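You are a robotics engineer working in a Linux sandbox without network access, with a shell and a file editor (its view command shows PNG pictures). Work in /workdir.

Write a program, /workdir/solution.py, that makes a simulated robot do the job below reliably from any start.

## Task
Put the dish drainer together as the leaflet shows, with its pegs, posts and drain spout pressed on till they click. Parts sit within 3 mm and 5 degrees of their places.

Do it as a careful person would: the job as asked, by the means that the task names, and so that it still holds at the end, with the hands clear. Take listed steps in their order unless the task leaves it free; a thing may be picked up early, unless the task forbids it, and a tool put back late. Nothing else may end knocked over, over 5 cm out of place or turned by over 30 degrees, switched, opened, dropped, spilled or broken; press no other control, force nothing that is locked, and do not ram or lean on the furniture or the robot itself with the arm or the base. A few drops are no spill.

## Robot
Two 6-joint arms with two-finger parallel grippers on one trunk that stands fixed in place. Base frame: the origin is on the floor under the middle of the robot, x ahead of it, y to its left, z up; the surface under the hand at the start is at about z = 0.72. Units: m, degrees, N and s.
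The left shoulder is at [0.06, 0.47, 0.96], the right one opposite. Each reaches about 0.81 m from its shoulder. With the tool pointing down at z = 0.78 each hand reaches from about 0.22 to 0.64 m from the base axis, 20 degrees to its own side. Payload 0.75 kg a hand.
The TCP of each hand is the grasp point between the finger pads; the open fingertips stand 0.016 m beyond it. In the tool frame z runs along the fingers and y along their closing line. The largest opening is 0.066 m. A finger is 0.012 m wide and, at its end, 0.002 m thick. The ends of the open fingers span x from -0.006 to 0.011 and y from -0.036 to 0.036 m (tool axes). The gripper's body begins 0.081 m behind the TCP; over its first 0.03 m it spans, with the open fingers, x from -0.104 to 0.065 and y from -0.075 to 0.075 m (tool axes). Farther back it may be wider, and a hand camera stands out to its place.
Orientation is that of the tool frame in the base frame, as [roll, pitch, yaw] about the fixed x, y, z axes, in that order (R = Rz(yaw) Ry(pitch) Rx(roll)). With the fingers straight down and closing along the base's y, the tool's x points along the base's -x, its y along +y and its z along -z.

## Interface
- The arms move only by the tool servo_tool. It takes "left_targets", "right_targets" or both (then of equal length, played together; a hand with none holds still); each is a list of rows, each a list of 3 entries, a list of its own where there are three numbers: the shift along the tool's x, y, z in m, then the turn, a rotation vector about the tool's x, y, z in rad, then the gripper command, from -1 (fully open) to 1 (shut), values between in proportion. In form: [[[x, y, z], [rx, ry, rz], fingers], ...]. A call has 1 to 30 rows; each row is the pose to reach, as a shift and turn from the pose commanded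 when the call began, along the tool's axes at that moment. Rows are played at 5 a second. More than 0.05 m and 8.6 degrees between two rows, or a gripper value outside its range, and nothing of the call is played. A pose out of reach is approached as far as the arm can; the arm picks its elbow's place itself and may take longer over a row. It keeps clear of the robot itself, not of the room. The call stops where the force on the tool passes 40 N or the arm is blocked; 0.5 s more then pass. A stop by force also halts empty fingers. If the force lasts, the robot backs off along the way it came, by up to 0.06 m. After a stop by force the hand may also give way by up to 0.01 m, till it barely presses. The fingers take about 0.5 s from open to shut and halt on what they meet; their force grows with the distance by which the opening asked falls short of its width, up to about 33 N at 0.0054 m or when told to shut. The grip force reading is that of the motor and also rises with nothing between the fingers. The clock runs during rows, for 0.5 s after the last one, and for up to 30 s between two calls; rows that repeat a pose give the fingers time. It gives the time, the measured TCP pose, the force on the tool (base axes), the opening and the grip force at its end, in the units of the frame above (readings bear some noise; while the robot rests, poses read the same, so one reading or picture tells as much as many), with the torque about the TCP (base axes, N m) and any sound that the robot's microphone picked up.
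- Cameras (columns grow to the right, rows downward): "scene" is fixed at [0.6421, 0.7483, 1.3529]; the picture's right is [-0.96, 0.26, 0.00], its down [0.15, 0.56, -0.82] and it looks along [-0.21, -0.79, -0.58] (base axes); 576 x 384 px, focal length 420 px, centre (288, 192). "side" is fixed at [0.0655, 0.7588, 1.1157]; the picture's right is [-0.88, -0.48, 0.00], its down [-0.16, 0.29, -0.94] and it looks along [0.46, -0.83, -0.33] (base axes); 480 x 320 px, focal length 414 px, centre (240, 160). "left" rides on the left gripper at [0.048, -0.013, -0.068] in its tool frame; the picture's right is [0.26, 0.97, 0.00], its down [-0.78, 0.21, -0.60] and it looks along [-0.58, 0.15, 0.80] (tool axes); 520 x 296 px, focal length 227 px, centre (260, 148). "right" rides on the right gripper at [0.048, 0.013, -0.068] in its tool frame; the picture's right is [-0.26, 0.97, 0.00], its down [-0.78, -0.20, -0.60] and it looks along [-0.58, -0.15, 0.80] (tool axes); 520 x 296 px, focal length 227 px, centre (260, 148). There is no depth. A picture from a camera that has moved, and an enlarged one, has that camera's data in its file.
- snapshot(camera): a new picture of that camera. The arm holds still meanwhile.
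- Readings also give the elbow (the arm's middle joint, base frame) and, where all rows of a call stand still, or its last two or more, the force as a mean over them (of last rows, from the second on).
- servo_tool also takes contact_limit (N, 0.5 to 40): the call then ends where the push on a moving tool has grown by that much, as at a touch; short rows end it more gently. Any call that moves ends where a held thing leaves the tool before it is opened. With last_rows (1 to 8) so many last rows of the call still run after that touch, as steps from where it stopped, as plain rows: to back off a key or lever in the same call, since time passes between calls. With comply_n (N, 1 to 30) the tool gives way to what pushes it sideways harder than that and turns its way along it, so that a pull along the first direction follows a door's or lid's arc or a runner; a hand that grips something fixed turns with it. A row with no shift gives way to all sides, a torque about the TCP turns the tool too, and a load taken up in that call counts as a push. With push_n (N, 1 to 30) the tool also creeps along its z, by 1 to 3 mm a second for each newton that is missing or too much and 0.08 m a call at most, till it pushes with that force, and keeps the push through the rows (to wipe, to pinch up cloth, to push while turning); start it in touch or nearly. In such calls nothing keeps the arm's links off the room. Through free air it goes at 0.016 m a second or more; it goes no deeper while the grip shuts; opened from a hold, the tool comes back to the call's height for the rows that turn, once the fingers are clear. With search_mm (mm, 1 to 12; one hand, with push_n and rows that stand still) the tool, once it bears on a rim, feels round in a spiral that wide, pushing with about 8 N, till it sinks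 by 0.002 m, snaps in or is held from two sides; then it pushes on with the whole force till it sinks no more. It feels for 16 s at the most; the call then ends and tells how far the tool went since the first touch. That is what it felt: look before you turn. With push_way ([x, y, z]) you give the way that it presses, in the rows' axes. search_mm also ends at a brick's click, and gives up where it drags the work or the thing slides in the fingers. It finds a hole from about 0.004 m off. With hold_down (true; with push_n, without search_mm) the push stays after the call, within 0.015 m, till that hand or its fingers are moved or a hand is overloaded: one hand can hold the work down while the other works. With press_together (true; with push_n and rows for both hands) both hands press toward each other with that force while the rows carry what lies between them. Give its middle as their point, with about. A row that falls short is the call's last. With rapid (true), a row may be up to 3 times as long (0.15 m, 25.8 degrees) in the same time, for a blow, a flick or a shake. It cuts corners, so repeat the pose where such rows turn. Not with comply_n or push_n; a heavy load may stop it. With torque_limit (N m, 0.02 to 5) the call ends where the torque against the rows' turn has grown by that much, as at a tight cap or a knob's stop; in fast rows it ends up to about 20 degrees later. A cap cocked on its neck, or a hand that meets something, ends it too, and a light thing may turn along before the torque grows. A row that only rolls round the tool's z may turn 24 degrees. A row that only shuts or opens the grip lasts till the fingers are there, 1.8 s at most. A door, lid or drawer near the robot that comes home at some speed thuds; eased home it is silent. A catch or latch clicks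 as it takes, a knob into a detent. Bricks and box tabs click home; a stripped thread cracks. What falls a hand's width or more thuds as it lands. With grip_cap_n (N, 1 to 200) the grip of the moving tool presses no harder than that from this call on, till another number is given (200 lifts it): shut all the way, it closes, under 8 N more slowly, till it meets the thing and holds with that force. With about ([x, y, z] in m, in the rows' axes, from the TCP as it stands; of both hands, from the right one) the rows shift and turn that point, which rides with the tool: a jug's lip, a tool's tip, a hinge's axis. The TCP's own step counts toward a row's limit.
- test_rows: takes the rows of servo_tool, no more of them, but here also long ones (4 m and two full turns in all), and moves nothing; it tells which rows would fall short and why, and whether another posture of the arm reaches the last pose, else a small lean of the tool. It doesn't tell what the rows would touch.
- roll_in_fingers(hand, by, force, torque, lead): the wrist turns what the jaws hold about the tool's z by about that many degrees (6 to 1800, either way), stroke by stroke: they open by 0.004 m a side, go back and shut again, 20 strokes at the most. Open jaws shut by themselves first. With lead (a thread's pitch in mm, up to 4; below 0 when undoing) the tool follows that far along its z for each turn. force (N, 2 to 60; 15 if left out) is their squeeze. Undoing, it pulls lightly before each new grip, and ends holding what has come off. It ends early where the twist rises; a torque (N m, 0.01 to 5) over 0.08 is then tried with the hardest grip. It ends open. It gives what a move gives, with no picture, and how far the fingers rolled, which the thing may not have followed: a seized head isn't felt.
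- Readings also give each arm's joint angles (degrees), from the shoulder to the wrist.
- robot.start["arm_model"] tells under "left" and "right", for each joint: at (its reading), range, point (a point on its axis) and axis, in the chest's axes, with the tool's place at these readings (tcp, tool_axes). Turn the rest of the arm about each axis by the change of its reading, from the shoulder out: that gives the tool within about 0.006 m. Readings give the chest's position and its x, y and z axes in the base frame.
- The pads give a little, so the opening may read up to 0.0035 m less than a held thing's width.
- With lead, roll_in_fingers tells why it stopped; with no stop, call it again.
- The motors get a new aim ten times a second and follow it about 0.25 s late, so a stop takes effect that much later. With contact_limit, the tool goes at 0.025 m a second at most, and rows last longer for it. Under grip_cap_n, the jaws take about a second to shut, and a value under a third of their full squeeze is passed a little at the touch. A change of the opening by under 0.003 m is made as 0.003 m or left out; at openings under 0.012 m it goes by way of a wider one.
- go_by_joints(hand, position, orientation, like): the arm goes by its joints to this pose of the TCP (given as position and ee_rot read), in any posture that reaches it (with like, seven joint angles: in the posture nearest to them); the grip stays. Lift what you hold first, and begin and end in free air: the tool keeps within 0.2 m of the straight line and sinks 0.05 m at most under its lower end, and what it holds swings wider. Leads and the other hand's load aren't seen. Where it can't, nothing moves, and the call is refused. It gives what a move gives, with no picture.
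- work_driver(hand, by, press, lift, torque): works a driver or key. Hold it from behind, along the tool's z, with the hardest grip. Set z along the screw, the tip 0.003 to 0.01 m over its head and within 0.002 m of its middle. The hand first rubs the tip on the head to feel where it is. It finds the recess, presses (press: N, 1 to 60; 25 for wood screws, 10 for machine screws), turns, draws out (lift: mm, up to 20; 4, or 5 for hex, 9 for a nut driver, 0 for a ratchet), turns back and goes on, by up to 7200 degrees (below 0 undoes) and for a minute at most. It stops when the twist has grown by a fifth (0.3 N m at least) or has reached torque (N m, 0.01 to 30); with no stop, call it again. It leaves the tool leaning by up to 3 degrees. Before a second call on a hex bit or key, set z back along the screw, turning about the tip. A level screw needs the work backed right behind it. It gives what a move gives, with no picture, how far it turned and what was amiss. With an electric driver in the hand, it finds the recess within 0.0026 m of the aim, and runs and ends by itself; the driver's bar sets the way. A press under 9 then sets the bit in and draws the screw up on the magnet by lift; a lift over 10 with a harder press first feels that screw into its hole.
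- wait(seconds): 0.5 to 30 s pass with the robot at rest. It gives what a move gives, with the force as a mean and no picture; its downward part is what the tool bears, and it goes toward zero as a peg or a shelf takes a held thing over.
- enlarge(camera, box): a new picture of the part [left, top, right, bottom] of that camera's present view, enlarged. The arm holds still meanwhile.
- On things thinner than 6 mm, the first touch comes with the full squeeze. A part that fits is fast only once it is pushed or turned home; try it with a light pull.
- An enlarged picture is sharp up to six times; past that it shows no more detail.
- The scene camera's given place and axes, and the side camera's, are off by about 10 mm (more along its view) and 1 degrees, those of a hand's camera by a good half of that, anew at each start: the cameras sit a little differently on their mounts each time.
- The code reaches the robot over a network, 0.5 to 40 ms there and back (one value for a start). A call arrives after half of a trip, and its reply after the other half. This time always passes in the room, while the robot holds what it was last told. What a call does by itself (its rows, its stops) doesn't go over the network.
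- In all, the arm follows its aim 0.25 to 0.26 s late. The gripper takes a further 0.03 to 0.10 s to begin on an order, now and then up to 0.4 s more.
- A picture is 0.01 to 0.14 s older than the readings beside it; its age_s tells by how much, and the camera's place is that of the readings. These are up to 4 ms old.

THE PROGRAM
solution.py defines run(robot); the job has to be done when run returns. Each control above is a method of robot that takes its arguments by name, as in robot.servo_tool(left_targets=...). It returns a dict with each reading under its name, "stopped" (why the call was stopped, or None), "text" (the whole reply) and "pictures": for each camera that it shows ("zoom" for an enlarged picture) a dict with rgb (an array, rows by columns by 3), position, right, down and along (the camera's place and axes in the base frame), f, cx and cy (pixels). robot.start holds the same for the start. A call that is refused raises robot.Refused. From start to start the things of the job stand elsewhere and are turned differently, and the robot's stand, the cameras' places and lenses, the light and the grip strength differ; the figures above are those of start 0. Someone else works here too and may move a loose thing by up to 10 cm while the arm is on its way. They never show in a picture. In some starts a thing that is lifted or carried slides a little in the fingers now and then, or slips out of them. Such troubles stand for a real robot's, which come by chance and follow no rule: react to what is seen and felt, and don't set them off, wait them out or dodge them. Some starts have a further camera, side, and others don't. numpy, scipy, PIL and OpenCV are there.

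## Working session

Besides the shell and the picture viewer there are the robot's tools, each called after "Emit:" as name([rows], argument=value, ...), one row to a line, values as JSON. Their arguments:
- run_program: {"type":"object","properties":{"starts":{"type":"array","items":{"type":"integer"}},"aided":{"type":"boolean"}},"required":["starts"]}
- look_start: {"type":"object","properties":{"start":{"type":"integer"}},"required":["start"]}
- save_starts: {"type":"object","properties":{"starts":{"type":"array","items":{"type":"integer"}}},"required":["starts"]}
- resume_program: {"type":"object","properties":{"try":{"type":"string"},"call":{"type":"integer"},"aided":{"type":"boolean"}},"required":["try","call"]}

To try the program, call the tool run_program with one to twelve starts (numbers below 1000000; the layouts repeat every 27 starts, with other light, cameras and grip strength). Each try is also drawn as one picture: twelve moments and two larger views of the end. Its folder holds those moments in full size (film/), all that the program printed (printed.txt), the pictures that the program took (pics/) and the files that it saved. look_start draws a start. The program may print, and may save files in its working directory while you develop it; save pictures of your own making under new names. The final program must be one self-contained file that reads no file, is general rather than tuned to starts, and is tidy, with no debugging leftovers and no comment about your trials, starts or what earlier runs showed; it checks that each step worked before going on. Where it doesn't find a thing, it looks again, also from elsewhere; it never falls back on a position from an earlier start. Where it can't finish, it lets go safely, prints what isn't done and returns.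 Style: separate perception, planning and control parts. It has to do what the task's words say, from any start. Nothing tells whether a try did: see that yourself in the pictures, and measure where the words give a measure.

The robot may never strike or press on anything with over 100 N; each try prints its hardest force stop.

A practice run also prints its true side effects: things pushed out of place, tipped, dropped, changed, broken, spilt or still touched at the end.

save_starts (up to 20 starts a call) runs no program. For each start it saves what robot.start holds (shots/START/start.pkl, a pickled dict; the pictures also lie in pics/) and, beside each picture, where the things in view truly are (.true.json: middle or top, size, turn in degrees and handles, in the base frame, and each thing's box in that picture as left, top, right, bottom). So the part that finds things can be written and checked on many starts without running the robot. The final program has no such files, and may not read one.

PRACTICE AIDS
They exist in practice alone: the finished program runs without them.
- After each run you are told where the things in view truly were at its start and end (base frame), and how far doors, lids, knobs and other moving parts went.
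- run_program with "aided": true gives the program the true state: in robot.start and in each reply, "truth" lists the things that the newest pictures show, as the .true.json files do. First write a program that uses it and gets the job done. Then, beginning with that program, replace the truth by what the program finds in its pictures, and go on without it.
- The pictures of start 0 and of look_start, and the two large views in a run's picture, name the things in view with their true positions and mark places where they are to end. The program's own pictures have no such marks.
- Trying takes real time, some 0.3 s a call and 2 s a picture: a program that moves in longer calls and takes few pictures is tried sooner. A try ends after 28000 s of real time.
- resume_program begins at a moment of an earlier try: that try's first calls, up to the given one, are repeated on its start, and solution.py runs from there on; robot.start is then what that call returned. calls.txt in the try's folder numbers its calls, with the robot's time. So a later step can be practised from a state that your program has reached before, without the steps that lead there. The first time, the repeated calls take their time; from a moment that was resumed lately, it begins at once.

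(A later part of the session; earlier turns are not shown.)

```bash
cd /workdir && cat src/b_arm.py src/c_shape.py src/d_models.py
```

```text
# =============================================================================
# Arm kinematics, in the frame of the arm's shoulder.
# =============================================================================

SHOULDERS = {"left": pose((0.06, 0.47, 0.96)), "right": pose((0.06, -0.47, 0.96))}
UPPER_ARM, FOREARM, HAND = np.array([0.05955, 0, 0.3]), 0.3, 0.19974
FLANGE = pose(X * HAND, rot(Y * math.pi / 2))
JOINT_AXES = (Z, Y, Y, X, Y, X)
JOINT_ORIGINS = (pose(), pose(), pose(UPPER_ARM, rot(-Y * math.pi / 2)), pose(X * FOREARM), pose(), pose())


def link_frames(joints):
    """The poses of the six links and, last, of the tool."""
    frames = [pose()]
    for origin, axis, angle in zip(JOINT_ORIGINS, JOINT_AXES, joints):
        frames.append(frames[-1] @ origin @ pose(rotation=rot(axis * angle)))
    return frames[1:] + [frames[-1] @ FLANGE]


def tool_pose(joints):
    return link_frames(joints)[-1]


def jacobian(joints, point):
    """How a point that rides with the tool shifts and turns with each joint."""
    frames = np.array(link_frames(joints)[:6])
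    axes = np.einsum("kij,kj->ki", frames[:, :3, :3], JOINT_AXES)
    return np.c_[np.cross(axes, point - frames[:, :3, 3]), axes].T


def solve_joints(tools):
    """Joint angles for one tool pose or a stack of them; NaN where out of reach."""
    wrist = tools[..., :3, 3] - HAND * tools[..., :3, 2]
    span, upper = np.linalg.norm(wrist, axis=-1), norm(UPPER_ARM)
    with np.errstate(invalid="ignore"):
        at_shoulder = np.arccos((upper ** 2 + span ** 2 - FOREARM ** 2) / (2 * upper * span))
        at_elbow = np.arccos((upper ** 2 + FOREARM ** 2 - span ** 2) / (2 * upper * FOREARM))
    waist = np.arctan2(wrist[..., 1], wrist[..., 0])
    rise = np.arcsin(wrist[..., 2] / span) + at_shoulder
    shoulder = math.atan2(UPPER_ARM[2], UPPER_ARM[0]) - rise
    dip = math.pi - at_elbow - rise
    along = np.stack([np.cos(waist) * np.cos(dip), np.sin(waist) * np.cos(dip), -np.sin(dip)], -1)
    across = np.stack([-np.sin(waist), np.cos(waist), 0 * waist], -1)
    M = np.stack([along, across, np.cross(along, across)], -2) @ tools[..., :3, :3] @ FLANGE[:3, :3].T
    return np.stack([waist, shoulder, dip - shoulder + math.pi / 2, np.arctan2(M[..., 1, 0], -M[..., 2, 0]),
                     np.arccos(np.clip(M[..., 0, 0], -1, 1)), np.arctan2(M[..., 0, 1], M[..., 0, 2])], -1)


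# =============================================================================
# Shapes: convex solids (what hides and what collides) and edges (what shows).
# =============================================================================

BLANK, TEAL, YELLOW, ORANGE, WOOD, WHITE, METAL, GREY, BLACK, PAPER = range(10)
FACES = 12


class Solids:
    """A set of convex solids, each bounded by planes, with points along their edges."""

    def __init__(self, normals, offsets, centres, radii, paints, wire):
        self.normals, self.offsets, self.centres = normals, offsets, centres
        self.radii, self.paints, self.wire = radii, paints, wire

    @staticmethod
    def hull(corners, paint):
        planes = ConvexHull(corners).equations
        planes = planes[~np.tril(planes[:, :3] @ planes[:, :3].T > 1 - 1e-7, -1).any(1)]
        on_plane = (np.abs(corners @ planes[:, :3].T + planes[:, 3]) < 1e-7).astype(int)
        wire = [np.linspace(corners[i], corners[j], int(norm(corners[i] - corners[j]) / (5 * MM)) + 2)[1:-1]
                for i, j in zip(*np.nonzero(np.tril(on_plane @ on_plane.T, -1) >= 2))]
        planes = np.resize(planes, (1, FACES, 4))
        centre = corners.mean(0, keepdims=True)
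        return Solids(planes[..., :3], planes[..., 3], centre, np.linalg.norm(corners - centre, axis=1).max()[None],
                      np.array([paint]), np.vstack([corners] + wire))

    @staticmethod
    def join(sets):
        return Solids(*(np.concatenate(column) for column in zip(*(vars(s).values() for s in sets))))

    def moved(self, T):
        normals = self.normals @ T[:3, :3].T
        return Solids(normals, self.offsets - normals @ T[:3, 3], apply(T, self.centres), self.radii, self.paints,
                      apply(T, self.wire))

    def near(self, point, radius):
        """Only what lies within a radius of a point."""
        keep = np.linalg.norm(self.centres - point, axis=1) < self.radii + radius
        return Solids(self.normals[keep], self.offsets[keep], self.centres[keep], self.radii[keep], self.paints[keep],
                      self.wire[cdist([point], self.wire)[0] < radius])

    def cast(self, eye, rays, shrink=0.0):
        """How far each ray goes (in its own lengths) till it meets a solid, and that solid's paint."""
        depth, paint = np.full(len(rays), np.inf), np.full(len(rays), BLANK)
        centres = self.centres - eye
        tangent = np.sum(centres ** 2, 1) - self.radii ** 2
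        m, n = np.nonzero(centres @ unit(rays).T > np.where(tangent > 0, np.sqrt(np.abs(tangent)), -np.inf)[:, None])
        slope = np.einsum("kfi,ki->kf", self.normals[m], rays[n]) + 1e-12
        crossing = -(self.normals @ eye + self.offsets + shrink)[m] / slope
        enter, leave = np.where(slope < 0, crossing, -np.inf).max(1), np.where(slope > 0, crossing, np.inf).min(1)
        hits = np.nonzero((enter > 0) & (enter < leave))[0]
        hits = hits[np.argsort(-enter[hits])]
        depth[n[hits]], paint[n[hits]] = enter[hits], self.paints[m[hits]]
        return depth, paint

    def distance(self, points, limit):
        """The least distance of the points from the solids (below 0: inside), up to a limit."""
        m, n = np.nonzero(cdist(self.centres, points) < self.radii[:, None] + limit)
        return (np.einsum("kfi,ki->kf", self.normals[m], points[n]) + self.offsets[m]).max(1).min(initial=limit)

    def gap(self, other, limit):
        middle = self.centres.mean(0)
        other = other.near(middle, np.linalg.norm(self.wire - middle, axis=1).max() + limit)
        return min(self.distance(other.wire, limit), other.distance(self.wire, limit))


class Shape:
    """A model built in millimetres. Edges with a radius are the outlines of round bars."""

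    def __init__(self, paint):
        self.paint, self._edges, self._solids = paint, [], []

    def edge(self, points, tangents, radius):
        n = len(points)
        for side in (1, -1) if np.any(radius) else (1,):
            self._edges.append(np.c_[points * MM, np.broadcast_to(unit(tangents), (n, 3)),
                                     np.broadcast_to(side * radius, n) * MM, np.full(n, self.paint)])

    def line(self, a, b, n, radius=0.0, end_radius=None):
        share = (np.arange(n) + 0.5) / max(n, 1)
        way = np.subtract(b, a)
        self.edge(a + share[:, None] * way, way, radius + ((end_radius or radius) - radius) * share)

    def arc(self, centre, u, v, size, n, radius=0.0, span=2 * math.pi):
        angle = (np.arange(n)[:, None] + 0.5) / n * span
        self.edge(centre + size * (np.cos(angle) * u + np.sin(angle) * v),
                  np.cos(angle) * v - np.sin(angle) * u, radius)

    def ring(self, centre, size, n, axis=Z):
        self.arc(centre, *turn_onto(Z, axis).T[:2], size, n)

    def outline(self, half_x, half_y, z, corner, counts, radius=0.0):
        """A level rectangle with round corners."""
        for s in (1, -1):
            self.line((corner - half_x, s * half_y, z), (half_x - corner, s * half_y, z), counts[0], radius)
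            self.line((s * half_x, corner - half_y, z), (s * half_x, half_y - corner, z), counts[1], radius)
            for t in (1, -1):
                centre = (s * (half_x - corner), t * (half_y - corner), z)
                self.arc(centre, s * X, t * Y, corner, counts[2], radius, math.pi / 2)

    def solid(self, corners):
        self._solids.append(Solids.hull(np.array(corners, float) * MM, self.paint))

    def rod(self, a, b, radius, n=0, end_radius=None):
        self.line(a, b, n, radius, end_radius)
        angle = np.arange(FACES - 2) * 2 * math.pi / (FACES - 2)
        circle = np.c_[np.cos(angle), np.sin(angle)] @ turn_onto(Z, np.subtract(b, a)).T[:2]
        self.solid(np.r_[a + radius * circle, b + (end_radius or radius) * circle])

    def stud(self, x, y, foot, top, radius, n=3):
        self.rod((x, y, foot), (x, y, top), radius, n)
        self.ring((x, y, top), radius - 0.25, int(8 + 0.8 * radius))

    def block(self, a, b, counts=(0, 0, 0)):
        corners = np.array(list(itertools.product(*zip(a, b))), float)
        self.solid(corners)
        for axis, n in enumerate(counts):
            for start in corners[corners[:, axis] == a[axis]]:
                self.line(start, start + np.eye(3)[axis] * (b[axis] - a[axis]), n)

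    def include(self, shape, T):
        self._edges.append(np.c_[apply(T, shape.points), shape.tangents @ T[:3, :3].T, shape.radii, shape.paints])
        self._solids.append(shape.solids.moved(T))

    def done(self):
        edges = np.vstack(self._edges)
        self.points, self.tangents, self.radii, self.paints = edges[:, :3], edges[:, 3:6], edges[:, 6:7], edges[:, 7]
        self.solids = Solids.join(self._solids)
        self.middle = (self.solids.wire.min(0) + self.solids.wire.max(0)) / 2
        self.length_axis = np.ptp(self.solids.wire, axis=0).argmax()
        return self

    def contour(self, eye):
        """The edge points as they show from an eye."""
        out = eye - self.points
        out -= self.tangents * np.sum(out * self.tangents, 1, keepdims=True)
        sine = np.minimum(np.abs(self.radii) / (np.linalg.norm(out, axis=1, keepdims=True) + 1e-9), 1)
        aside = np.cross(self.tangents, unit(out))
        return self.points + np.abs(self.radii) * sine * unit(out) + self.radii * np.sqrt(1 - sine ** 2) * aside


# =============================================================================
# Models of the kit, its holders and the robot. A part goes home along its own -z.
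# =============================================================================

SIGNS = (1, -1)
TRAY_FLOOR = 16
HOOP_ROWS = (14, 46, 78, 110)
PEG_STUDS = ((40, -34), (-40, -34), (-40, -108))
CORNERS = ((90, 145), (-90, 145), (90, -145), (-90, -145))
CUP_FRAME = np.array([34, -110, 0])
NIPPLE = np.array([-45, -164, 23.3])


def tray_shape():
    s = Shape(TEAL)
    s.outline(103.55, 158.4, 32.8, 12, (24, 38, 4), 1.3)
    s.outline(101.65, 156.6, 22, 9, (16, 26, 3), 3.15)
    s.solid([(a * x, b * y, z) for a in SIGNS for b in SIGNS for x, y in ((103, 150), (95, 158)) for z in (13, 16)])
    for a in SIGNS:
        s.block((a * 104.6, -147, 15), (a * 102.4, 147, 33.6))
        s.block((-92, a * 159.5, 15), (92, a * 157.3, 33.6))
        for y in HOOP_ROWS:
            s.stud(a * 45, y, TRAY_FLOOR, 32.7, 7.4)
            s.ring((a * 45, y, 32.7), 3.45, 10)
        s.block(CUP_FRAME + (-31.55, a * 31.55, 15), CUP_FRAME + (31.55, a * 28.6, 27.6), (10, 0, 0))
        for b in SIGNS:
            s.block(CUP_FRAME + (b * 31.55, a * 28.6, 15), CUP_FRAME + (b * 28.6, a * 12, 27.6), (0, 3, 1))
            s.rod((a * 92, b * 147, 16), (a * 92, b * 147, 32.4), 12.5)
    for x, y in CORNERS:
        s.stud(x, y, TRAY_FLOOR, 33.4, 11)
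        s.stud(x, y, 33.4, 47.8, 4, 4)
    for x, y in PEG_STUDS:
        s.stud(x, y, TRAY_FLOOR, 20.2, 10.9, 1)
        s.stud(x, y, 20.2, 34.5, 4.85, 4)
    s.rod(NIPPLE + 5 * Y, NIPPLE, 10, 2)
    s.ring(NIPPLE, 10, 16, Y)
    s.rod(NIPPLE, NIPPLE - 13.6 * Y, 6.35, 5)
    s.ring(NIPPLE - 13.6 * Y, 6, 14, Y)
    return s.done()


def hoop_shape():
    s = Shape(METAL)
    for a in SIGNS:
        s.rod((a * 45, 0, 0), (a * 45, 0, 65.6), 2.9, 16)
        s.ring((a * 45, 0, 0), 2.6, 6)
        s.arc((a * 22.6, 0, 65.6), a * X, Z, 22.4, 7, 2.9, math.pi / 2)
        bend = [(a * (22.6 + 22.4 * math.cos(t)), 0, 65.6 + 22.4 * math.sin(t)) for t in np.linspace(0, 1.7, 5)]
        for start, end in zip(bend, bend[1:]):
            s.rod(start, end, 2.6)
    s.paint = GREY
    s.rod((-19.8, 0, 88), (19.8, 0, 88), 5.9, 12)
    for a in SIGNS:
        s.ring((a * 19.8, 0, 88), 5.6, 14, X)
    return s.done()


def peg_shape():
    s = Shape(YELLOW)
    s.ring((0, 0, 0), 9.25, 18)
    s.rod((0, 0, 0), (0, 0, 16), 9.45, 4)
    s.rod((0, 0, 16), (0, 0, 94.7), 9.45, 20, 7.2)
    s.arc((0, 0, 94.7), X, Y, 1.9, 14, 5.3)
    s.rod((0, 0, 94.7), (0, 0, 99.7), 7.2, 0, 3.7)
    return s.done()


def post_shape():
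    s = Shape(WHITE)
    s.ring((0, 0, 0), 7.8, 18)
    s.stud(0, 0, 0, 70, 8, 20)
    s.stud(0, 0, 70, 86.3, 4.1, 4)
    return s.done()


def cup_shape():
    s = Shape(WHITE)
    s.outline(26.6, 26.6, 74.1, 4.3, (10, 10, 2), 1.2)
    s.outline(27, 27, 1, 4.5, (8, 8, 1), 1)
    s.block((-26, -26, 0), (26, 26, 3))
    for a in SIGNS:
        s.block((a * 27.8, -24, 0.5), (a * 25.5, 24, 74.6))
        s.block((-24, a * 27.8, 0.5), (24, a * 25.5, 74.6))
        for b in SIGNS:
            s.line((a * 22.4, b * 22.4, 0), (a * 22.4, b * 22.4, 74), 10, 5.5)
            s.solid([(a * x, b * y, z) for z in (0.5, 74.6)
                     for x, y in ((27.8, 23.5), (26.3, 26.3), (23.5, 27.8), (23.5, 25.5), (25.5, 23.5))])
            s.block((a * 3, b * 26, 2), (a * 5, b * 21.1, 71.3), (1, 2, 8))
    return s.done()


def divider_shape():
    s = Shape(ORANGE)
    s.block((-1.85, -24.15, 0), (1.85, 24.15, 74), (1, 10, 14))
    s.block((-5.65, -13.4, 74), (5.65, 13.4, 91.3), (3, 8, 5))
    return s.done()


def spout_shape():
    s = Shape(GREY)
    s.ring((0, 0, 0), 10.1, 20)
    s.stud(0, 0, 0, 15.4, 10.35, 7)
    s.stud(0, 0, 15.4, 49.7, 8.3, 12)
    return s.done()


def rail_shape():
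    s = Shape(METAL)
    s.block((-156.8, -9.8, 0), (156.8, 9.8, 12.5), (40, 5, 2))
    for a in SIGNS:
        s.ring((a * 145, 0, 12.5), 4.9, 16)
    return s.done()


def peg_board_shape():
    s = Shape(WOOD)
    s.block((-44.8, -109.8, 0), (44.8, 109.8, 7.7), (12, 26, 1))
    for y in range(-78, 79, 26):
        x, radius = (26, 4) if y % 52 else (-26, 4.8)
        s.rod((x, y, 7.7), (x, y, 21), radius)
    return s.done()


def hoop_board_shape():
    s = Shape(WOOD)
    s.block((-59.9, -67.8, 0), (59.9, 67.8, 7.7), (16, 18, 1))
    for x, y in itertools.product((-45, 45), (-48, -16, 16, 48)):
        s.stud(x, y, 7.7, 24.7, 7.5)
    return s.done()


def divider_stand_shape():
    s = Shape(WOOD)
    s.block((-18, -30, 0), (18, 30, 7.7), (6, 10, 1))
    for a in SIGNS:
        s.block((a * 3, -30, 7.7), (a * 9, 30, 25), (1, 8, 2))
    return s.done()


def leaflet_shape():
    s = Shape(PAPER)
    sheet = [(0, -210, 7.5), (0, 210, 7.5), (148.5, 210, 264.7), (148.5, -210, 264.7)]
    for start, end in zip(sheet, sheet[1:] + sheet[:1]):
        s.line(start, end, 30)
    s.solid(sheet + [(x + 5.2, y, z - 3) for x, y, z in sheet])
    s.block((5, -210, 0), (192, 210, 1.5))
    return s.done()


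def platform_shape():
    """What the arms stand on."""
    s = Shape(BLACK)
    for y in range(-600, 600, 150):
        s.block((-240, y, 773), (180, y + 150, 833), (0, 1, 0))
    for shoulder in SHOULDERS.values():
        s.rod(shoulder[:3, 3] / MM - 120 * Z, shoulder[:3, 3] / MM, 80)
    return s.done()


def finger_shape(side):
    """In the tool's axes, with the pad at y = 0."""
    def section(back):
        return np.array([(x, side * y, 15.55 - back) for x in (-1.26 - 0.355 * back, 8.6 + 0.203 * back)
                         for y in (0.1 * back, min(2.1 + 0.436 * back, 27))])
    s = Shape(BLACK)
    tip = section(0)
    for start, end in zip(tip, section(28)):
        s.line(start, end, 10)
    for i, j, n in ((0, 2, 4), (1, 3, 4), (0, 1, 1), (2, 3, 1)):
        s.line(tip[i], tip[j], n)
    s.solid(np.r_[tip, section(57)])
    s.block((-27, side * 5.7, -41.5), (24, side * 29, -75))
    return s.done()


def palm_shape(camera_y):
    s = Shape(BLACK)
    s.block((-22, -76, -73), (22, 76, -97))
    s.block((-40, -45, -92), (40, 45, -98))
    s.block((42, camera_y - 11, -68), (66, camera_y + 11, -90))
    s.solid([(x, y, z) for y in (-25, 25) for x, z in ((-100, -95), (-112, -120), (-72, -140), (-28, -132), (-28, -110))])
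    s.rod((0, 0, -97), (0, 0, -225), 35)
    return s.done()


def limb_shape(end, radius):
    s = Shape(BLACK)
    for k in range(3):
        s.rod(end / MM * k / 3, end / MM * (k + 1) / 3, radius)
    return s.done()


SHAPES = {"tray": tray_shape(), "hoop": hoop_shape(), "peg": peg_shape(), "post": post_shape(), "cup": cup_shape(),
          "divider": divider_shape(), "spout": spout_shape(), "rail": rail_shape(), "peg board": peg_board_shape(),
          "hoop board": hoop_board_shape(), "divider stand": divider_stand_shape(), "leaflet": leaflet_shape(),
          "finger": finger_shape(1), "thumb": finger_shape(-1), "left palm": palm_shape(-14),
          "right palm": palm_shape(14), "upper arm": limb_shape(UPPER_ARM, 50), "forearm": limb_shape(X * FOREARM, 34),
          "platform": platform_shape()}


def seat(x, y, z, yaw=0.0):
    return flat_pose(x * MM, y * MM, z * MM, yaw)


# What is on the table, with the parts that each holder carries.
KIT = (("tray", []), ("leaflet", []),
       ("peg board", [("post", seat(26, y, 8)) if y % 52 else ("peg", seat(-26, y, 8)) for y in range(-78, 79, 26)]),
       ("hoop board", [("hoop", seat(0, y, 8)) for y in (-48, -16, 16, 48)]),
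       ("divider stand", [("divider", seat(0, 0, 8))]), ("cup", []), ("rail", []), ("rail", []), ("spout", []))

# Which of a part's own directions may point up when it lies loose, the likeliest first.
SIDES_UP = {"hoop": [(0, 1, 0.035)], "peg": [(1, 0, -0.028), Z], "post": [X, Z], "cup": [Z, X, Y, -Z],
            "divider": [(1, 0, 0.05)], "spout": [(1, 0, -0.055), Z], "rail": [Z, Y]}
```

```bash
cd /workdir && cat src/fa_find.py src/g_scene.py src/p_task.py
```

```text
# =============================================================================
# Perception, 3: searching the pictures for things whose place isn't known.
# =============================================================================

DIRECTIONS = 8
GUESSES = 150000
DICE = np.random.default_rng(0)
LEVEL, FREE = np.array([1, 1, 0.05, 0.05, 0.05, 1]), np.ones(6)


def prominence(shape):
    """For 5 x 5 x 5 lines of sight, how well each edge point shows: outlines best, hidden ones not at all."""
    table = []
    for line in itertools.product(range(-2, 3), repeat=3):
        eye = shape.middle + unit(np.add(line, 0.01))
        rays = shape.contour(eye) - eye
        aside = unit(np.cross(rays, shape.tangents)) * 1.5 * MM
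        outline = sum(np.isinf(shape.solids.cast(eye, rays + sign * aside)[0]) for sign in SIGNS) > 0
        table.append((shape.solids.cast(eye, rays, 0.3 * MM)[0] > 1) * np.where(outline, 1, 0.4))
    return np.array(table, np.float32)


def rests_of(thing):
    """The poses in which a thing lies on the plane z = 0, its middle over the origin."""
    turns = [turn_onto(up, Z) for up in SIDES_UP.get(thing.kind, [Z])]
    return [pose(-np.r_[(turn @ thing.shape.middle)[:2], (thing.shape.solids.wire @ turn[2]).min()], turn) for turn in turns]


def strewn(rests, centre, radius):
    """Random poses of a thing that lies in one of some ways around a place."""
    places = np.tile(pose(centre), (GUESSES, 1, 1))
    places[:, :2, 3] += DICE.uniform(-radius, radius, (GUESSES, 2))
    places[:, :3, :3] = Rotation.from_rotvec(Z * DICE.uniform(-math.pi, math.pi, (GUESSES, 1))).as_matrix()
    return places @ np.resize(rests, places.shape)


def scattered(poses, pivot, sigmas):
    """The poses, each shifted at random and turned about a point of its own."""
    steps = DICE.normal(size=(len(poses), 6)) * sigmas
    moved = poses.copy()
    moved[:, :3, :3] = Rotation.from_rotvec(steps[:, 3:]).as_matrix() @ poses[:, :3, :3]
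    moved[:, :3, 3] += steps[:, :3] + (poses - moved)[:, :3, :3] @ pivot
    return moved


class EdgeMap:
    """For each direction, how far each pixel lies from such an edge in the colours of a shape."""

    def __init__(self, picture, shape, weights, solids):
        self.picture, self.shape, self.weights = picture, shape, weights
        grid = np.moveaxis(np.mgrid[:picture.size[0]:4, :picture.size[1]:4], 0, -1) + 1.5
        self.depth = solids.cast(picture.eye, picture.rays(grid.reshape(-1, 2)))[0].reshape(grid.shape[:2]) + 5 * MM
        rgb = cv2.GaussianBlur(picture.rgb, (0, 0), 0.7)
        dy, dx = 2 * np.array(np.gradient(rgb @ STRESS_HUE, axis=(0, 1))) / (rgb.max(2, keepdims=True) + 25)
        angle = np.arctan2(2 * np.sum(dx * dy, 2), np.sum(dx ** 2 - dy ** 2, 2)) / 2
        edges = cv2.Canny(np.int16(dx * 1000), np.int16(dy * 1000), 35, 70, L2gradient=True) > 0
        edges &= ndimage.maximum_filter(LIKENESS[shape.solids.paints].max(0)[paint_of(rgb)], 5) > 0.6
        sector = math.pi / DIRECTIONS
        self.distances = np.array([
            cv2.distanceTransform(np.uint8(~edges | (np.abs(wrap(angle - k * sector, math.pi)) > 0.8 * sector)), cv2.DIST_L2, 3).T
            for k in range(DIRECTIONS)])

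    def agreement(self, poses, chosen, tolerance):
        """How well the chosen edge points lie on edges, for each of many poses."""
        picture, shape = self.picture, self.shape
        local = (inv(picture.camera.pose) @ poses)[:, :3].astype(np.float32)
        turn = local[..., :3].transpose(0, 2, 1)
        points = shape.points[chosen].astype(np.float32) @ turn + local[:, None, :, 3]
        across = np.cross(points, shape.tangents[chosen].astype(np.float32) @ turn)
        points += across * (shape.radii[chosen] / (np.linalg.norm(across, axis=2, keepdims=True) + 1e-9))
        depth = np.maximum(points[..., 2], MM)
        pixels = np.rint(points[..., :2] * (picture.f / depth[..., None]) + picture.centre).astype(np.int32)
        u, v = pixels[..., 0].clip(0, picture.size[0] - 1), pixels[..., 1].clip(0, picture.size[1] - 1)
        direction = np.rint(np.arctan2(across[..., 1], across[..., 0]) * (DIRECTIONS / math.pi)).astype(np.int32) % DIRECTIONS
        sight = unit(np.einsum("nij,nj->ni", turn, -(local @ np.r_[shape.middle, 1])))
        weight = self.weights[:, chosen][np.rint(2.4 * sight + 2).astype(int) @ (25, 5, 1)]
        weight *= (u == pixels[..., 0]) & (v == pixels[..., 1]) & (depth < self.depth[u // 4, v // 4])
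        miss = self.distances[direction, u, v] * depth / (picture.f * tolerance)
        return np.sum(weight * (np.exp(-miss ** 2 / 2) - 0.3), 1)


def search(shape, poses, freedom, pictures, solids):
    """The few poses, among or near the given ones, at which a shape best explains the pictures' edges.
    freedom tells in which of the six ways it can move."""
    weights = prominence(shape)
    maps = [EdgeMap(picture, shape, weights, solids) for picture in pictures]
    size = np.linalg.norm(shape.points - shape.middle, axis=1).max()
    for tolerance in np.array([7, 4.5, 3, 2]) * MM:
        order, scores = DICE.permutation(len(shape.points)), np.zeros(len(poses))
        for chosen, kept in zip(np.split(order, (10, 40, 140)), (12000, 2000, 400)):
            scores += sum(edges.agreement(poses, chosen, tolerance) for edges in maps)
            best = np.argsort(-scores)[:kept]
            poses, scores = poses[best], scores[best]
        places = np.c_[poses @ np.r_[shape.middle, 1], poses[:, :3, shape.length_axis] * size]
        outdone = np.tril(cdist(places, places) < 20 * MM, -1).sum(1)
        leaders, poses = poses[(outdone == 0) & (scores > max(0.7 * scores[0], 8))], poses[outdone < 6][:100]
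        jitter = np.repeat((0.7, 0.9 / size), 3) * tolerance * freedom
        poses = np.r_[poses, scattered(np.resize(poses, (6000, 4, 4)), shape.middle, jitter)]
    return [T for T in leaders if shape.solids.moved(T).gap(solids, MM) > -6 * MM][:3]


# =============================================================================
# Perception, 4: the arms as they truly stand, and looking at things.
# =============================================================================

TABLE_HEIGHT = 0.72
WIDEST = 0.066
SLACK = spread(0.4, 0.1)
CONVINCING, DOUBTFUL = 0.5, 0.36


def read_pose(reply, side):
    return pose(reply[side + "_position"], Rotation.from_euler("xyz", reply[side + "_ee_rot"], True).as_matrix())


def camera_pose(shot):
    u, _, v = np.linalg.svd(np.array([shot["right"], shot["down"], shot["along"]]).T)
    return pose(shot["position"], u @ v)


class Arm:
    """An arm's readings, and the chain of estimated errors that leads from them to its true pose."""

    def __init__(self, side, belief, start):
        self.side, self.belief = side, belief
        self.base = belief.track(Frame(SHOULDERS[side]), spread(6, 0.5))
        self.joints = belief.track(Joints(self.base), np.array([0.6, 0.6, 0.6, 2, 2, 2]) * DEG)
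        self.tool = belief.track(Frame(pose(), self.joints), SLACK)
        mount = inv(read_pose(start, side)) @ camera_pose(start["pictures"][side])
        self.camera = belief.track(Frame(mount, self.tool), spread(5, 0.6))
        self.fingers = [Thing(kind, pose(), self.tool) for kind in ("finger", "thumb")]
        self.limbs = [Thing(kind, pose(), self.base) for kind in ("upper arm", "forearm")]
        self.body = self.fingers + self.limbs + [Thing(side + " palm", pose(), self.tool)]
        self.held = None
        self.read(start)

    @property
    def angles(self):
        return self.joints.angles

    def read(self, reply):
        self.joint_readings = list(reply[self.side + "_joint angles"])
        angles = np.delete(self.joint_readings, 2) * DEG
        if self.side == "left":
            angles *= (-1, 1, 1, -1, 1, -1)
        # The tool's pose is told more finely than the joints are.
        tool, weights = tool_pose(angles), 1 / spread(0.04, 0.03)
        J = jacobian(angles, tool[:3, 3]) * weights[:, None]
        error = between(tool, inv(SHOULDERS[self.side]) @ read_pose(reply, self.side)) * weights
        angles += np.linalg.solve(J.T @ J + np.eye(6) / (0.04 * DEG) ** 2, J.T @ error)

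        keep = math.exp(-norm(angles - self.angles) / (25 * DEG))
        self.joints.read(angles)
        self.tool.local = nudged(pose(), keep * between(pose(), self.tool.local))
        self.belief.loosen(self.tool, SLACK * math.sqrt(1 - keep ** 2), keep=keep)
        self.width, self.force = reply[self.side + "_gripper_width"], np.array(reply[self.side + "_ft_force"])
        for finger, sign in zip(self.fingers, SIGNS):
            finger.local = pose(sign * Y * self.width / 2)
        links = link_frames(angles + self.joints.offsets)
        self.limbs[0].local, self.limbs[1].local = links[1], links[3]

    def angles_for(self, tools):
        return solve_joints(inv(self.base.pose) @ tools @ inv(self.tool.local)) - self.joints.offsets

    def tool_at(self, angles):
        return self.base.pose @ tool_pose(angles + self.joints.offsets) @ self.tool.local


class Scene:
    """All that is known of the robot and the things on the table."""

    def __init__(self, robot):
        self.robot, self.belief = robot, Belief()
        self.shots = robot.start["pictures"]
        self.table = self.belief.track(Frame(pose(Z * TABLE_HEIGHT)), spread((0, 0, 8), 0))
        self.platform = Thing("platform", pose())
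        self.arms = [Arm(side, self.belief, robot.start) for side in SHOULDERS]
        self.cameras = {arm.side: arm.camera for arm in self.arms}
        for name in ("scene", "side"):
            if name in self.shots:
                self.cameras[name] = self.belief.track(Frame(camera_pose(self.shots[name])), spread((12, 12, 20), 1.2))
        self.kit, self.missing = [], []
        for kind, load in KIT:
            self.missing.append(Thing(kind, pose(), self.table))
            self.kit += self.missing[-1:] + [Thing(part, place, self.missing[-1]) for part, place in load]
        for thing in self.kit:
            self.belief.track(thing, spread(0.6, 1))

    @property
    def things(self):
        gone = [member for thing in self.missing for member in self.family(thing)]
        return [thing for thing in self.kit if thing not in gone]

    def first(self, kind):
        return next(thing for thing in self.kit if thing.kind == kind)

    def family(self, thing):
        """The thing and all that it carries."""
        return [thing] + [member for child in self.kit if child.parent is thing for member in self.family(child)]

    def other(self, arm):
        return self.arms[arm is self.arms[0]]

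    def attach(self, thing, parent, T, sigmas, about=None):
        """From now on the thing rides with another frame, at about the pose T."""
        thing.parent, thing.local = parent, inv(parent.pose) @ T
        self.belief.track(thing, sigmas, pose(thing.middle) if about is None else about)
        for arm in self.arms:
            if parent is arm.tool or arm.held is thing:
                arm.held = thing if parent is arm.tool else None

    def obstacles(self, *spared):
        return [thing for thing in self.things if thing not in spared] + [self.platform]

    def scenery(self):
        return self.obstacles() + [part for arm in self.arms for part in arm.body]

    def shoot(self, name, points):
        """A picture that is enlarged to the points, or None if that camera sees too few of them."""
        camera, shot = self.cameras[name], self.shots[name]
        size = np.array(shot["rgb"].shape[1::-1])
        local = apply(inv(camera.pose), points)
        pixels = local[:, :2] / np.maximum(local[:, 2:], MM) * shot["f"] + (shot["cx"], shot["cy"])
        eye = camera.pose[:3, 3]
        short = (1 - solids_of(self.scenery()).cast(eye, points - eye)[0]) * np.linalg.norm(local, axis=1)
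        seen = np.all((pixels > 0) & (pixels < size), 1) & (short < 25 * MM)
        if seen.mean() < 0.2:
            return None
        low, high = pixels[seen].min(0), pixels[seen].max(0)
        margin = 16 * MM * shot["f"] / local[seen, 2].mean()
        box = np.round(size * np.clip(((high - low + margin) / size).max(), 1 / 6, 1))
        corner = np.clip(np.round((low + high - box) / 2), 0, size - box)
        reply = self.robot.enlarge(camera=name, box=[int(v) for v in np.r_[corner, corner + box]])
        return Picture(reply["pictures"]["zoom"], camera)

    def pictures(self, points, names=None):
        return [picture for picture in (self.shoot(name, points) for name in names or self.cameras) if picture]

    def close_ups(self, thing):
        """Pictures of a thing and, if it is long, of its ends."""
        pictures = self.pictures(np.vstack([member.points() for member in self.family(thing)]))
        along = (thing.shape.points - thing.shape.middle)[:, thing.shape.length_axis]
        for sign in SIGNS if along.max() > 0.15 else ():
            pictures += self.pictures(thing.points()[sign * along > 0.1])
        return pictures

    def fit(self, pictures):
        return fit(self.belief, pictures, self.things + [finger for arm in self.arms for finger in arm.fingers], self.scenery())

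    def try_out(self, thing, supposition, pictures, closely=False):
        """How well the pictures would show the thing, if the belief were changed by a supposition."""
        family = self.family(thing)
        scenery = [other for other in self.scenery() if other not in family] + family
        with self.belief.on_trial():
            supposition()
            matches = fit(self.belief, pictures, family, scenery)
            if not closely:
                return support(matches, family)
            matches = fit(self.belief, self.close_ups(thing), family, scenery)
            return (support(matches, family) or 0) * min(coverage(matches, thing) / 0.4, 1)

    def follow(self, thing, pictures, slacks, about=None):
        """Follows a thing that may have moved by one of these amounts. Tells whether it still seems to be there."""
        loosen = functools.partial(self.belief.loosen, thing, about=pose(thing.middle) if about is None else about)
        merits = [self.try_out(thing, functools.partial(loosen, slack), pictures) for slack in slacks]
        if merits[0] is None:
            loosen(slacks[0])
        elif (best := max(merit or 0 for merit in merits)) > DOUBTFUL:
            loosen(next(slack for slack, merit in zip(slacks, merits) if (merit or 0) > best - 0.025))
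        else:
            return False
        self.fit(pictures)
        return True

    def find(self, thing, guesses, freedom, pictures):
        """Searches for a thing around the guessed poses, and believes what its close-ups bear out."""
        family, whole = self.family(thing), Shape(BLANK)
        for member in family:
            whole.include(member.shape, inv(thing.pose) @ member.pose)
        solids = solids_of(other for other in self.scenery() if other not in family)
        # The cameras don't agree with each other till they have seen one thing together.
        groups = [pictures] if self.things else [[picture] for picture in pictures]
        found = [search(whole.done(), guesses, freedom, group, solids) for group in groups if group]
        poses = [T for rank in itertools.zip_longest(*found) for T in rank if T is not None][:4]
        if thing.kind == "cup":  # Only the ribs inside tell its sides apart.
            poses += [T @ flat_pose(0, 0, 0, math.pi / 2) for T in poses[:1]]
        suppositions = [functools.partial(self.attach, thing, thing.parent, T, spread(3, 2) * freedom * (1 if self.things else 8))
                        for T in poses]
        merits = [self.try_out(thing, supposition, pictures, closely=True) for supposition in suppositions]
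        if max(merits, default=0) < CONVINCING:
            return False
        suppositions[np.argmax(merits)]()
        self.missing = [other for other in self.missing if other is not thing]
        self.fit(pictures)
        self.fit(self.close_ups(thing))
        return True

    def lose(self, thing):
        self.attach(thing, self.table, thing.pose, spread(1, 1))
        if thing not in self.missing:
            self.missing.append(thing)


# =============================================================================
# Control, 3: looking round the table, and the job step by step.
# =============================================================================

LOOKOUTS = ((0.47, 0), (0.42, 0.34), (0.5, -0.34), (0.7, 0), (0.28, -0.15), (0.28, 0.15), (0.66, 0.42), (0.66, -0.42),
            (0.32, 0.55), (0.32, -0.55))
FIELD = 0.2
OVER_EVERYTHING = 0.31


class Lookout:
    def __init__(self, hands):
        self.hands, self.scene = hands, hands.scene

    def scan(self, spot, radius, steep, height, anyhow):
        """Turns the free hands' cameras on a patch of the table and searches it for what is missing."""
        scene, lines = self.scene, []
        centre = np.r_[spot[:2], scene.table.pose[2, 3]]
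        patch = centre + np.mgrid[-1:1:7j, -1:1:7j, 0:1:2j].reshape(3, -1).T * (radius, radius, 0.04) + Z * 0.02
        for arm in sorted(scene.arms, key=lambda arm: norm(arm.base.pose[:3, 3] - centre)):
            with contextlib.suppress(Trouble):
                if arm.held:
                    self.hands.rest(arm)
                else:
                    self.hands.watch(arm, centre + 0.7 * (patch - centre), steep=steep, shun=lines, height=height)
                    lines.append(centre - arm.camera.pose[:3, 3])
        pictures = scene.pictures(centre + 1.3 * (patch - centre))
        scene.fit(pictures)
        for thing in sorted(scene.missing, key=scene.kit.index):
            guesses = strewn(rests_of(thing)[:None if anyhow else 1], centre, radius)
            found = scene.find(thing, guesses, LEVEL, pictures)
            if not found and anyhow and thing.kind in SIDES_UP:
                guesses = scattered(pose(Z * 22 * MM) @ guesses, thing.shape.middle, spread((0, 0, 10), 12))
                scene.find(thing, guesses, FREE, pictures)
            if not scene.things:
                break

    def survey(self):
        """Finds the whole kit, from high up as long as it isn't known what stands where."""
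        for steep, spot in itertools.product((65, 45), LOOKOUTS):
            if self.scene.missing:
                self.scan(spot, FIELD, steep * DEG, OVER_EVERYTHING, anyhow=steep < 60)

    def seek(self):
        """Looks for lost things: near where they were, from several sides, and then everywhere."""
        for thing in list(self.scene.missing):
            near = [(thing.middle, radius, steep) for radius, steep in ((0.11, 65), (FIELD, 65), (0.07, 40), (0.11, 80))]
            for spot, radius, steep in near + [(spot, FIELD, 60) for spot in LOOKOUTS]:
                if thing in self.scene.missing:
                    self.scan(spot, radius, steep * DEG, 0.16, anyhow=True)

    def check(self):
        """Makes sure that nothing has been moved meanwhile."""
        scene = self.scene
        loose = [thing for thing in scene.things if thing.parent is scene.table and scene.family(thing)[-1].kind in KINDS]
        matches = scene.fit(scene.pictures(np.vstack([thing.points()[::5] for thing in scene.things])))
        for thing in loose:
            if (support(matches, scene.family(thing)) or 0) < CONVINCING:
                with contextlib.suppress(Trouble):
                    self.hands.confirm(thing)
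        self.seek()


class Place:
    """A seat that the leaflet shows, and the part that has been put there."""

    def __init__(self, kind, base, seat):
        self.kind, self.base, self.seat = kind, base, seat
        self.part, self.tries = None, 0

    @property
    def home(self):
        return self.base.pose @ self.seat

    def offset(self, part):
        return inv(KINDS[self.kind].nearest(self.home, part.pose)) @ part.pose

    def entered(self, part):
        kind = KINDS[self.kind]
        tips = apply(self.offset(part), kind.tips) - kind.tips
        return np.abs(tips[:, :2]).max() < 4 * MM and tips[:, 2].max() < kind.mouth - 3 * MM and self.offset(part)[2, 2] > 0.95

    def fits(self, part):
        """Whether the part sits well; after several tries, whether it is within the job's bounds at all."""
        offset, share = self.offset(part), 0.65 if self.tries < 4 else 1
        turn = angle_between(offset[:3, 2], Z) if len(KINDS[self.kind].turns) > 4 else norm(rotvec(offset))
        return norm(apply(offset, part.shape.middle) - part.shape.middle) < share * 3 * MM and turn < share * 5 * DEG


class Job:
    MOST_TRIES = 10

    def __init__(self, robot):
        self.scene = Scene(robot)
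        self.planner = Planner(self.scene)
        self.hands = Hands(self.scene, self.planner)
        self.lookout = Lookout(self.hands)
        self.places = [Place(kind, self.scene.first(base), seat) for kind, base, seats in STEPS for seat in seats]

    def held(self):
        return [arm.held for arm in self.scene.arms if arm.held]

    def spares(self, kind):
        used = [place.part for place in self.places]
        return [thing for thing in self.scene.things if thing.kind == kind and thing not in used]

    def goal(self, place):
        """The home, the way to it and the arms that may do it: for a level push the other one holds the tray."""
        axis = place.home[:3, 2]
        placers = [arm for arm in self.scene.arms if axis[2] > 0.5 or self.planner.hold(self.scene.other(arm), place.base)]
        return place.home, axis * (KINDS[place.kind].mouth + HOVER), placers

    def fetch(self, part, plan, goal):
        """Gets the part into the hand that is to put it. Gives the pose to put it in."""
        for _ in range(4):
            if part in self.held() and not plan.second:
                return plan.seat
            if part in self.held():
                self.hands.hand_over(part, plan)
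                plan = plan._replace(first=plan.second, second=None)
            else:
                self.hands.take(part, plan.first)
                self.hands.lift(part)
            revised = self.planner.plan(part, *goal)
            if revised.first and (plan.second or not revised.second):
                plan = revised
            self.hands.check_hold(part, plan.first)
        raise Trouble(f"the {part.kind} doesn't come to lie right in the hand")

    def move_aside(self, part, *onward):
        plan = self.planner.stopover(part, *onward)
        if not plan.first:
            raise Trouble(f"there is no way to handle the {part.kind}")
        self.hands.lay_down(part, self.fetch(part, plan, (plan.seat, Z * LIFT, self.scene.arms)))

    def fill(self, place):
        goal, parts = self.goal(place), self.held() or self.spares(place.kind)
        if not parts or place.base not in self.scene.things:
            raise Trouble(f"the {place.base.kind if parts else place.kind} isn't to be found")
        parts = [part for part in parts if place.entered(part)] or parts
        part, plan = min(((part, self.planner.plan(part, *goal)) for part in parts),
                         key=lambda choice: choice[1].cost + norm(choice[0].middle - place.home[:3, 3]))
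        if not plan.first:
            return self.move_aside(part, *goal)
        entered, base = place.entered(part), place.base.pose
        if entered and not self.held():
            self.hands.take(part, plan.first)
        target = KINDS[place.kind].nearest(goal[0], part.pose) if entered else self.fetch(part, plan, goal)
        Fitting(self.hands, part, place.base, inv(base) @ target).run(entered)
        self.hands.confirm(part)
        place.part = part if place.fits(part) else None

    def inspect(self):
        """Looks over the finished work, and reopens the places whose parts have shifted since."""
        tray = self.scene.first("tray")
        for arm in self.scene.arms:
            self.hands.watch(arm, tray.points()[::20] + Z * 0.04, steep=45 * DEG, height=0.16)
        self.hands.confirm(tray)
        for place in self.places:
            part, place.part = place.part, None
            self.hands.confirm(part)
            place.part = part if place.fits(part) else None

    def next_place(self):
        return next((place for place in self.places if not place.part), None)

    def work(self):
        self.lookout.survey()
        while (place := self.next_place()) and place.tries < self.MOST_TRIES:
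            place.tries += 1
            try:
                self.lookout.check()
                self.fill(place)
                if not self.next_place():
                    self.inspect()
            except Trouble as trouble:
                print(f"Trying the {place.kind} again: {trouble}")
                self.hands.recover()

    def finish(self):
        for part in self.held():
            with contextlib.suppress(Trouble):
                self.move_aside(part)
        for arm in self.scene.arms:
            with contextlib.suppress(Trouble):
                self.hands.rest(arm)
        left = [place.kind for place in self.places if not place.part]
        print("Not done: " + ", ".join(left) if left else "The drainer is put together.")


def run(robot):
    job = Job(robot)
    job.work()
    job.finish()
```

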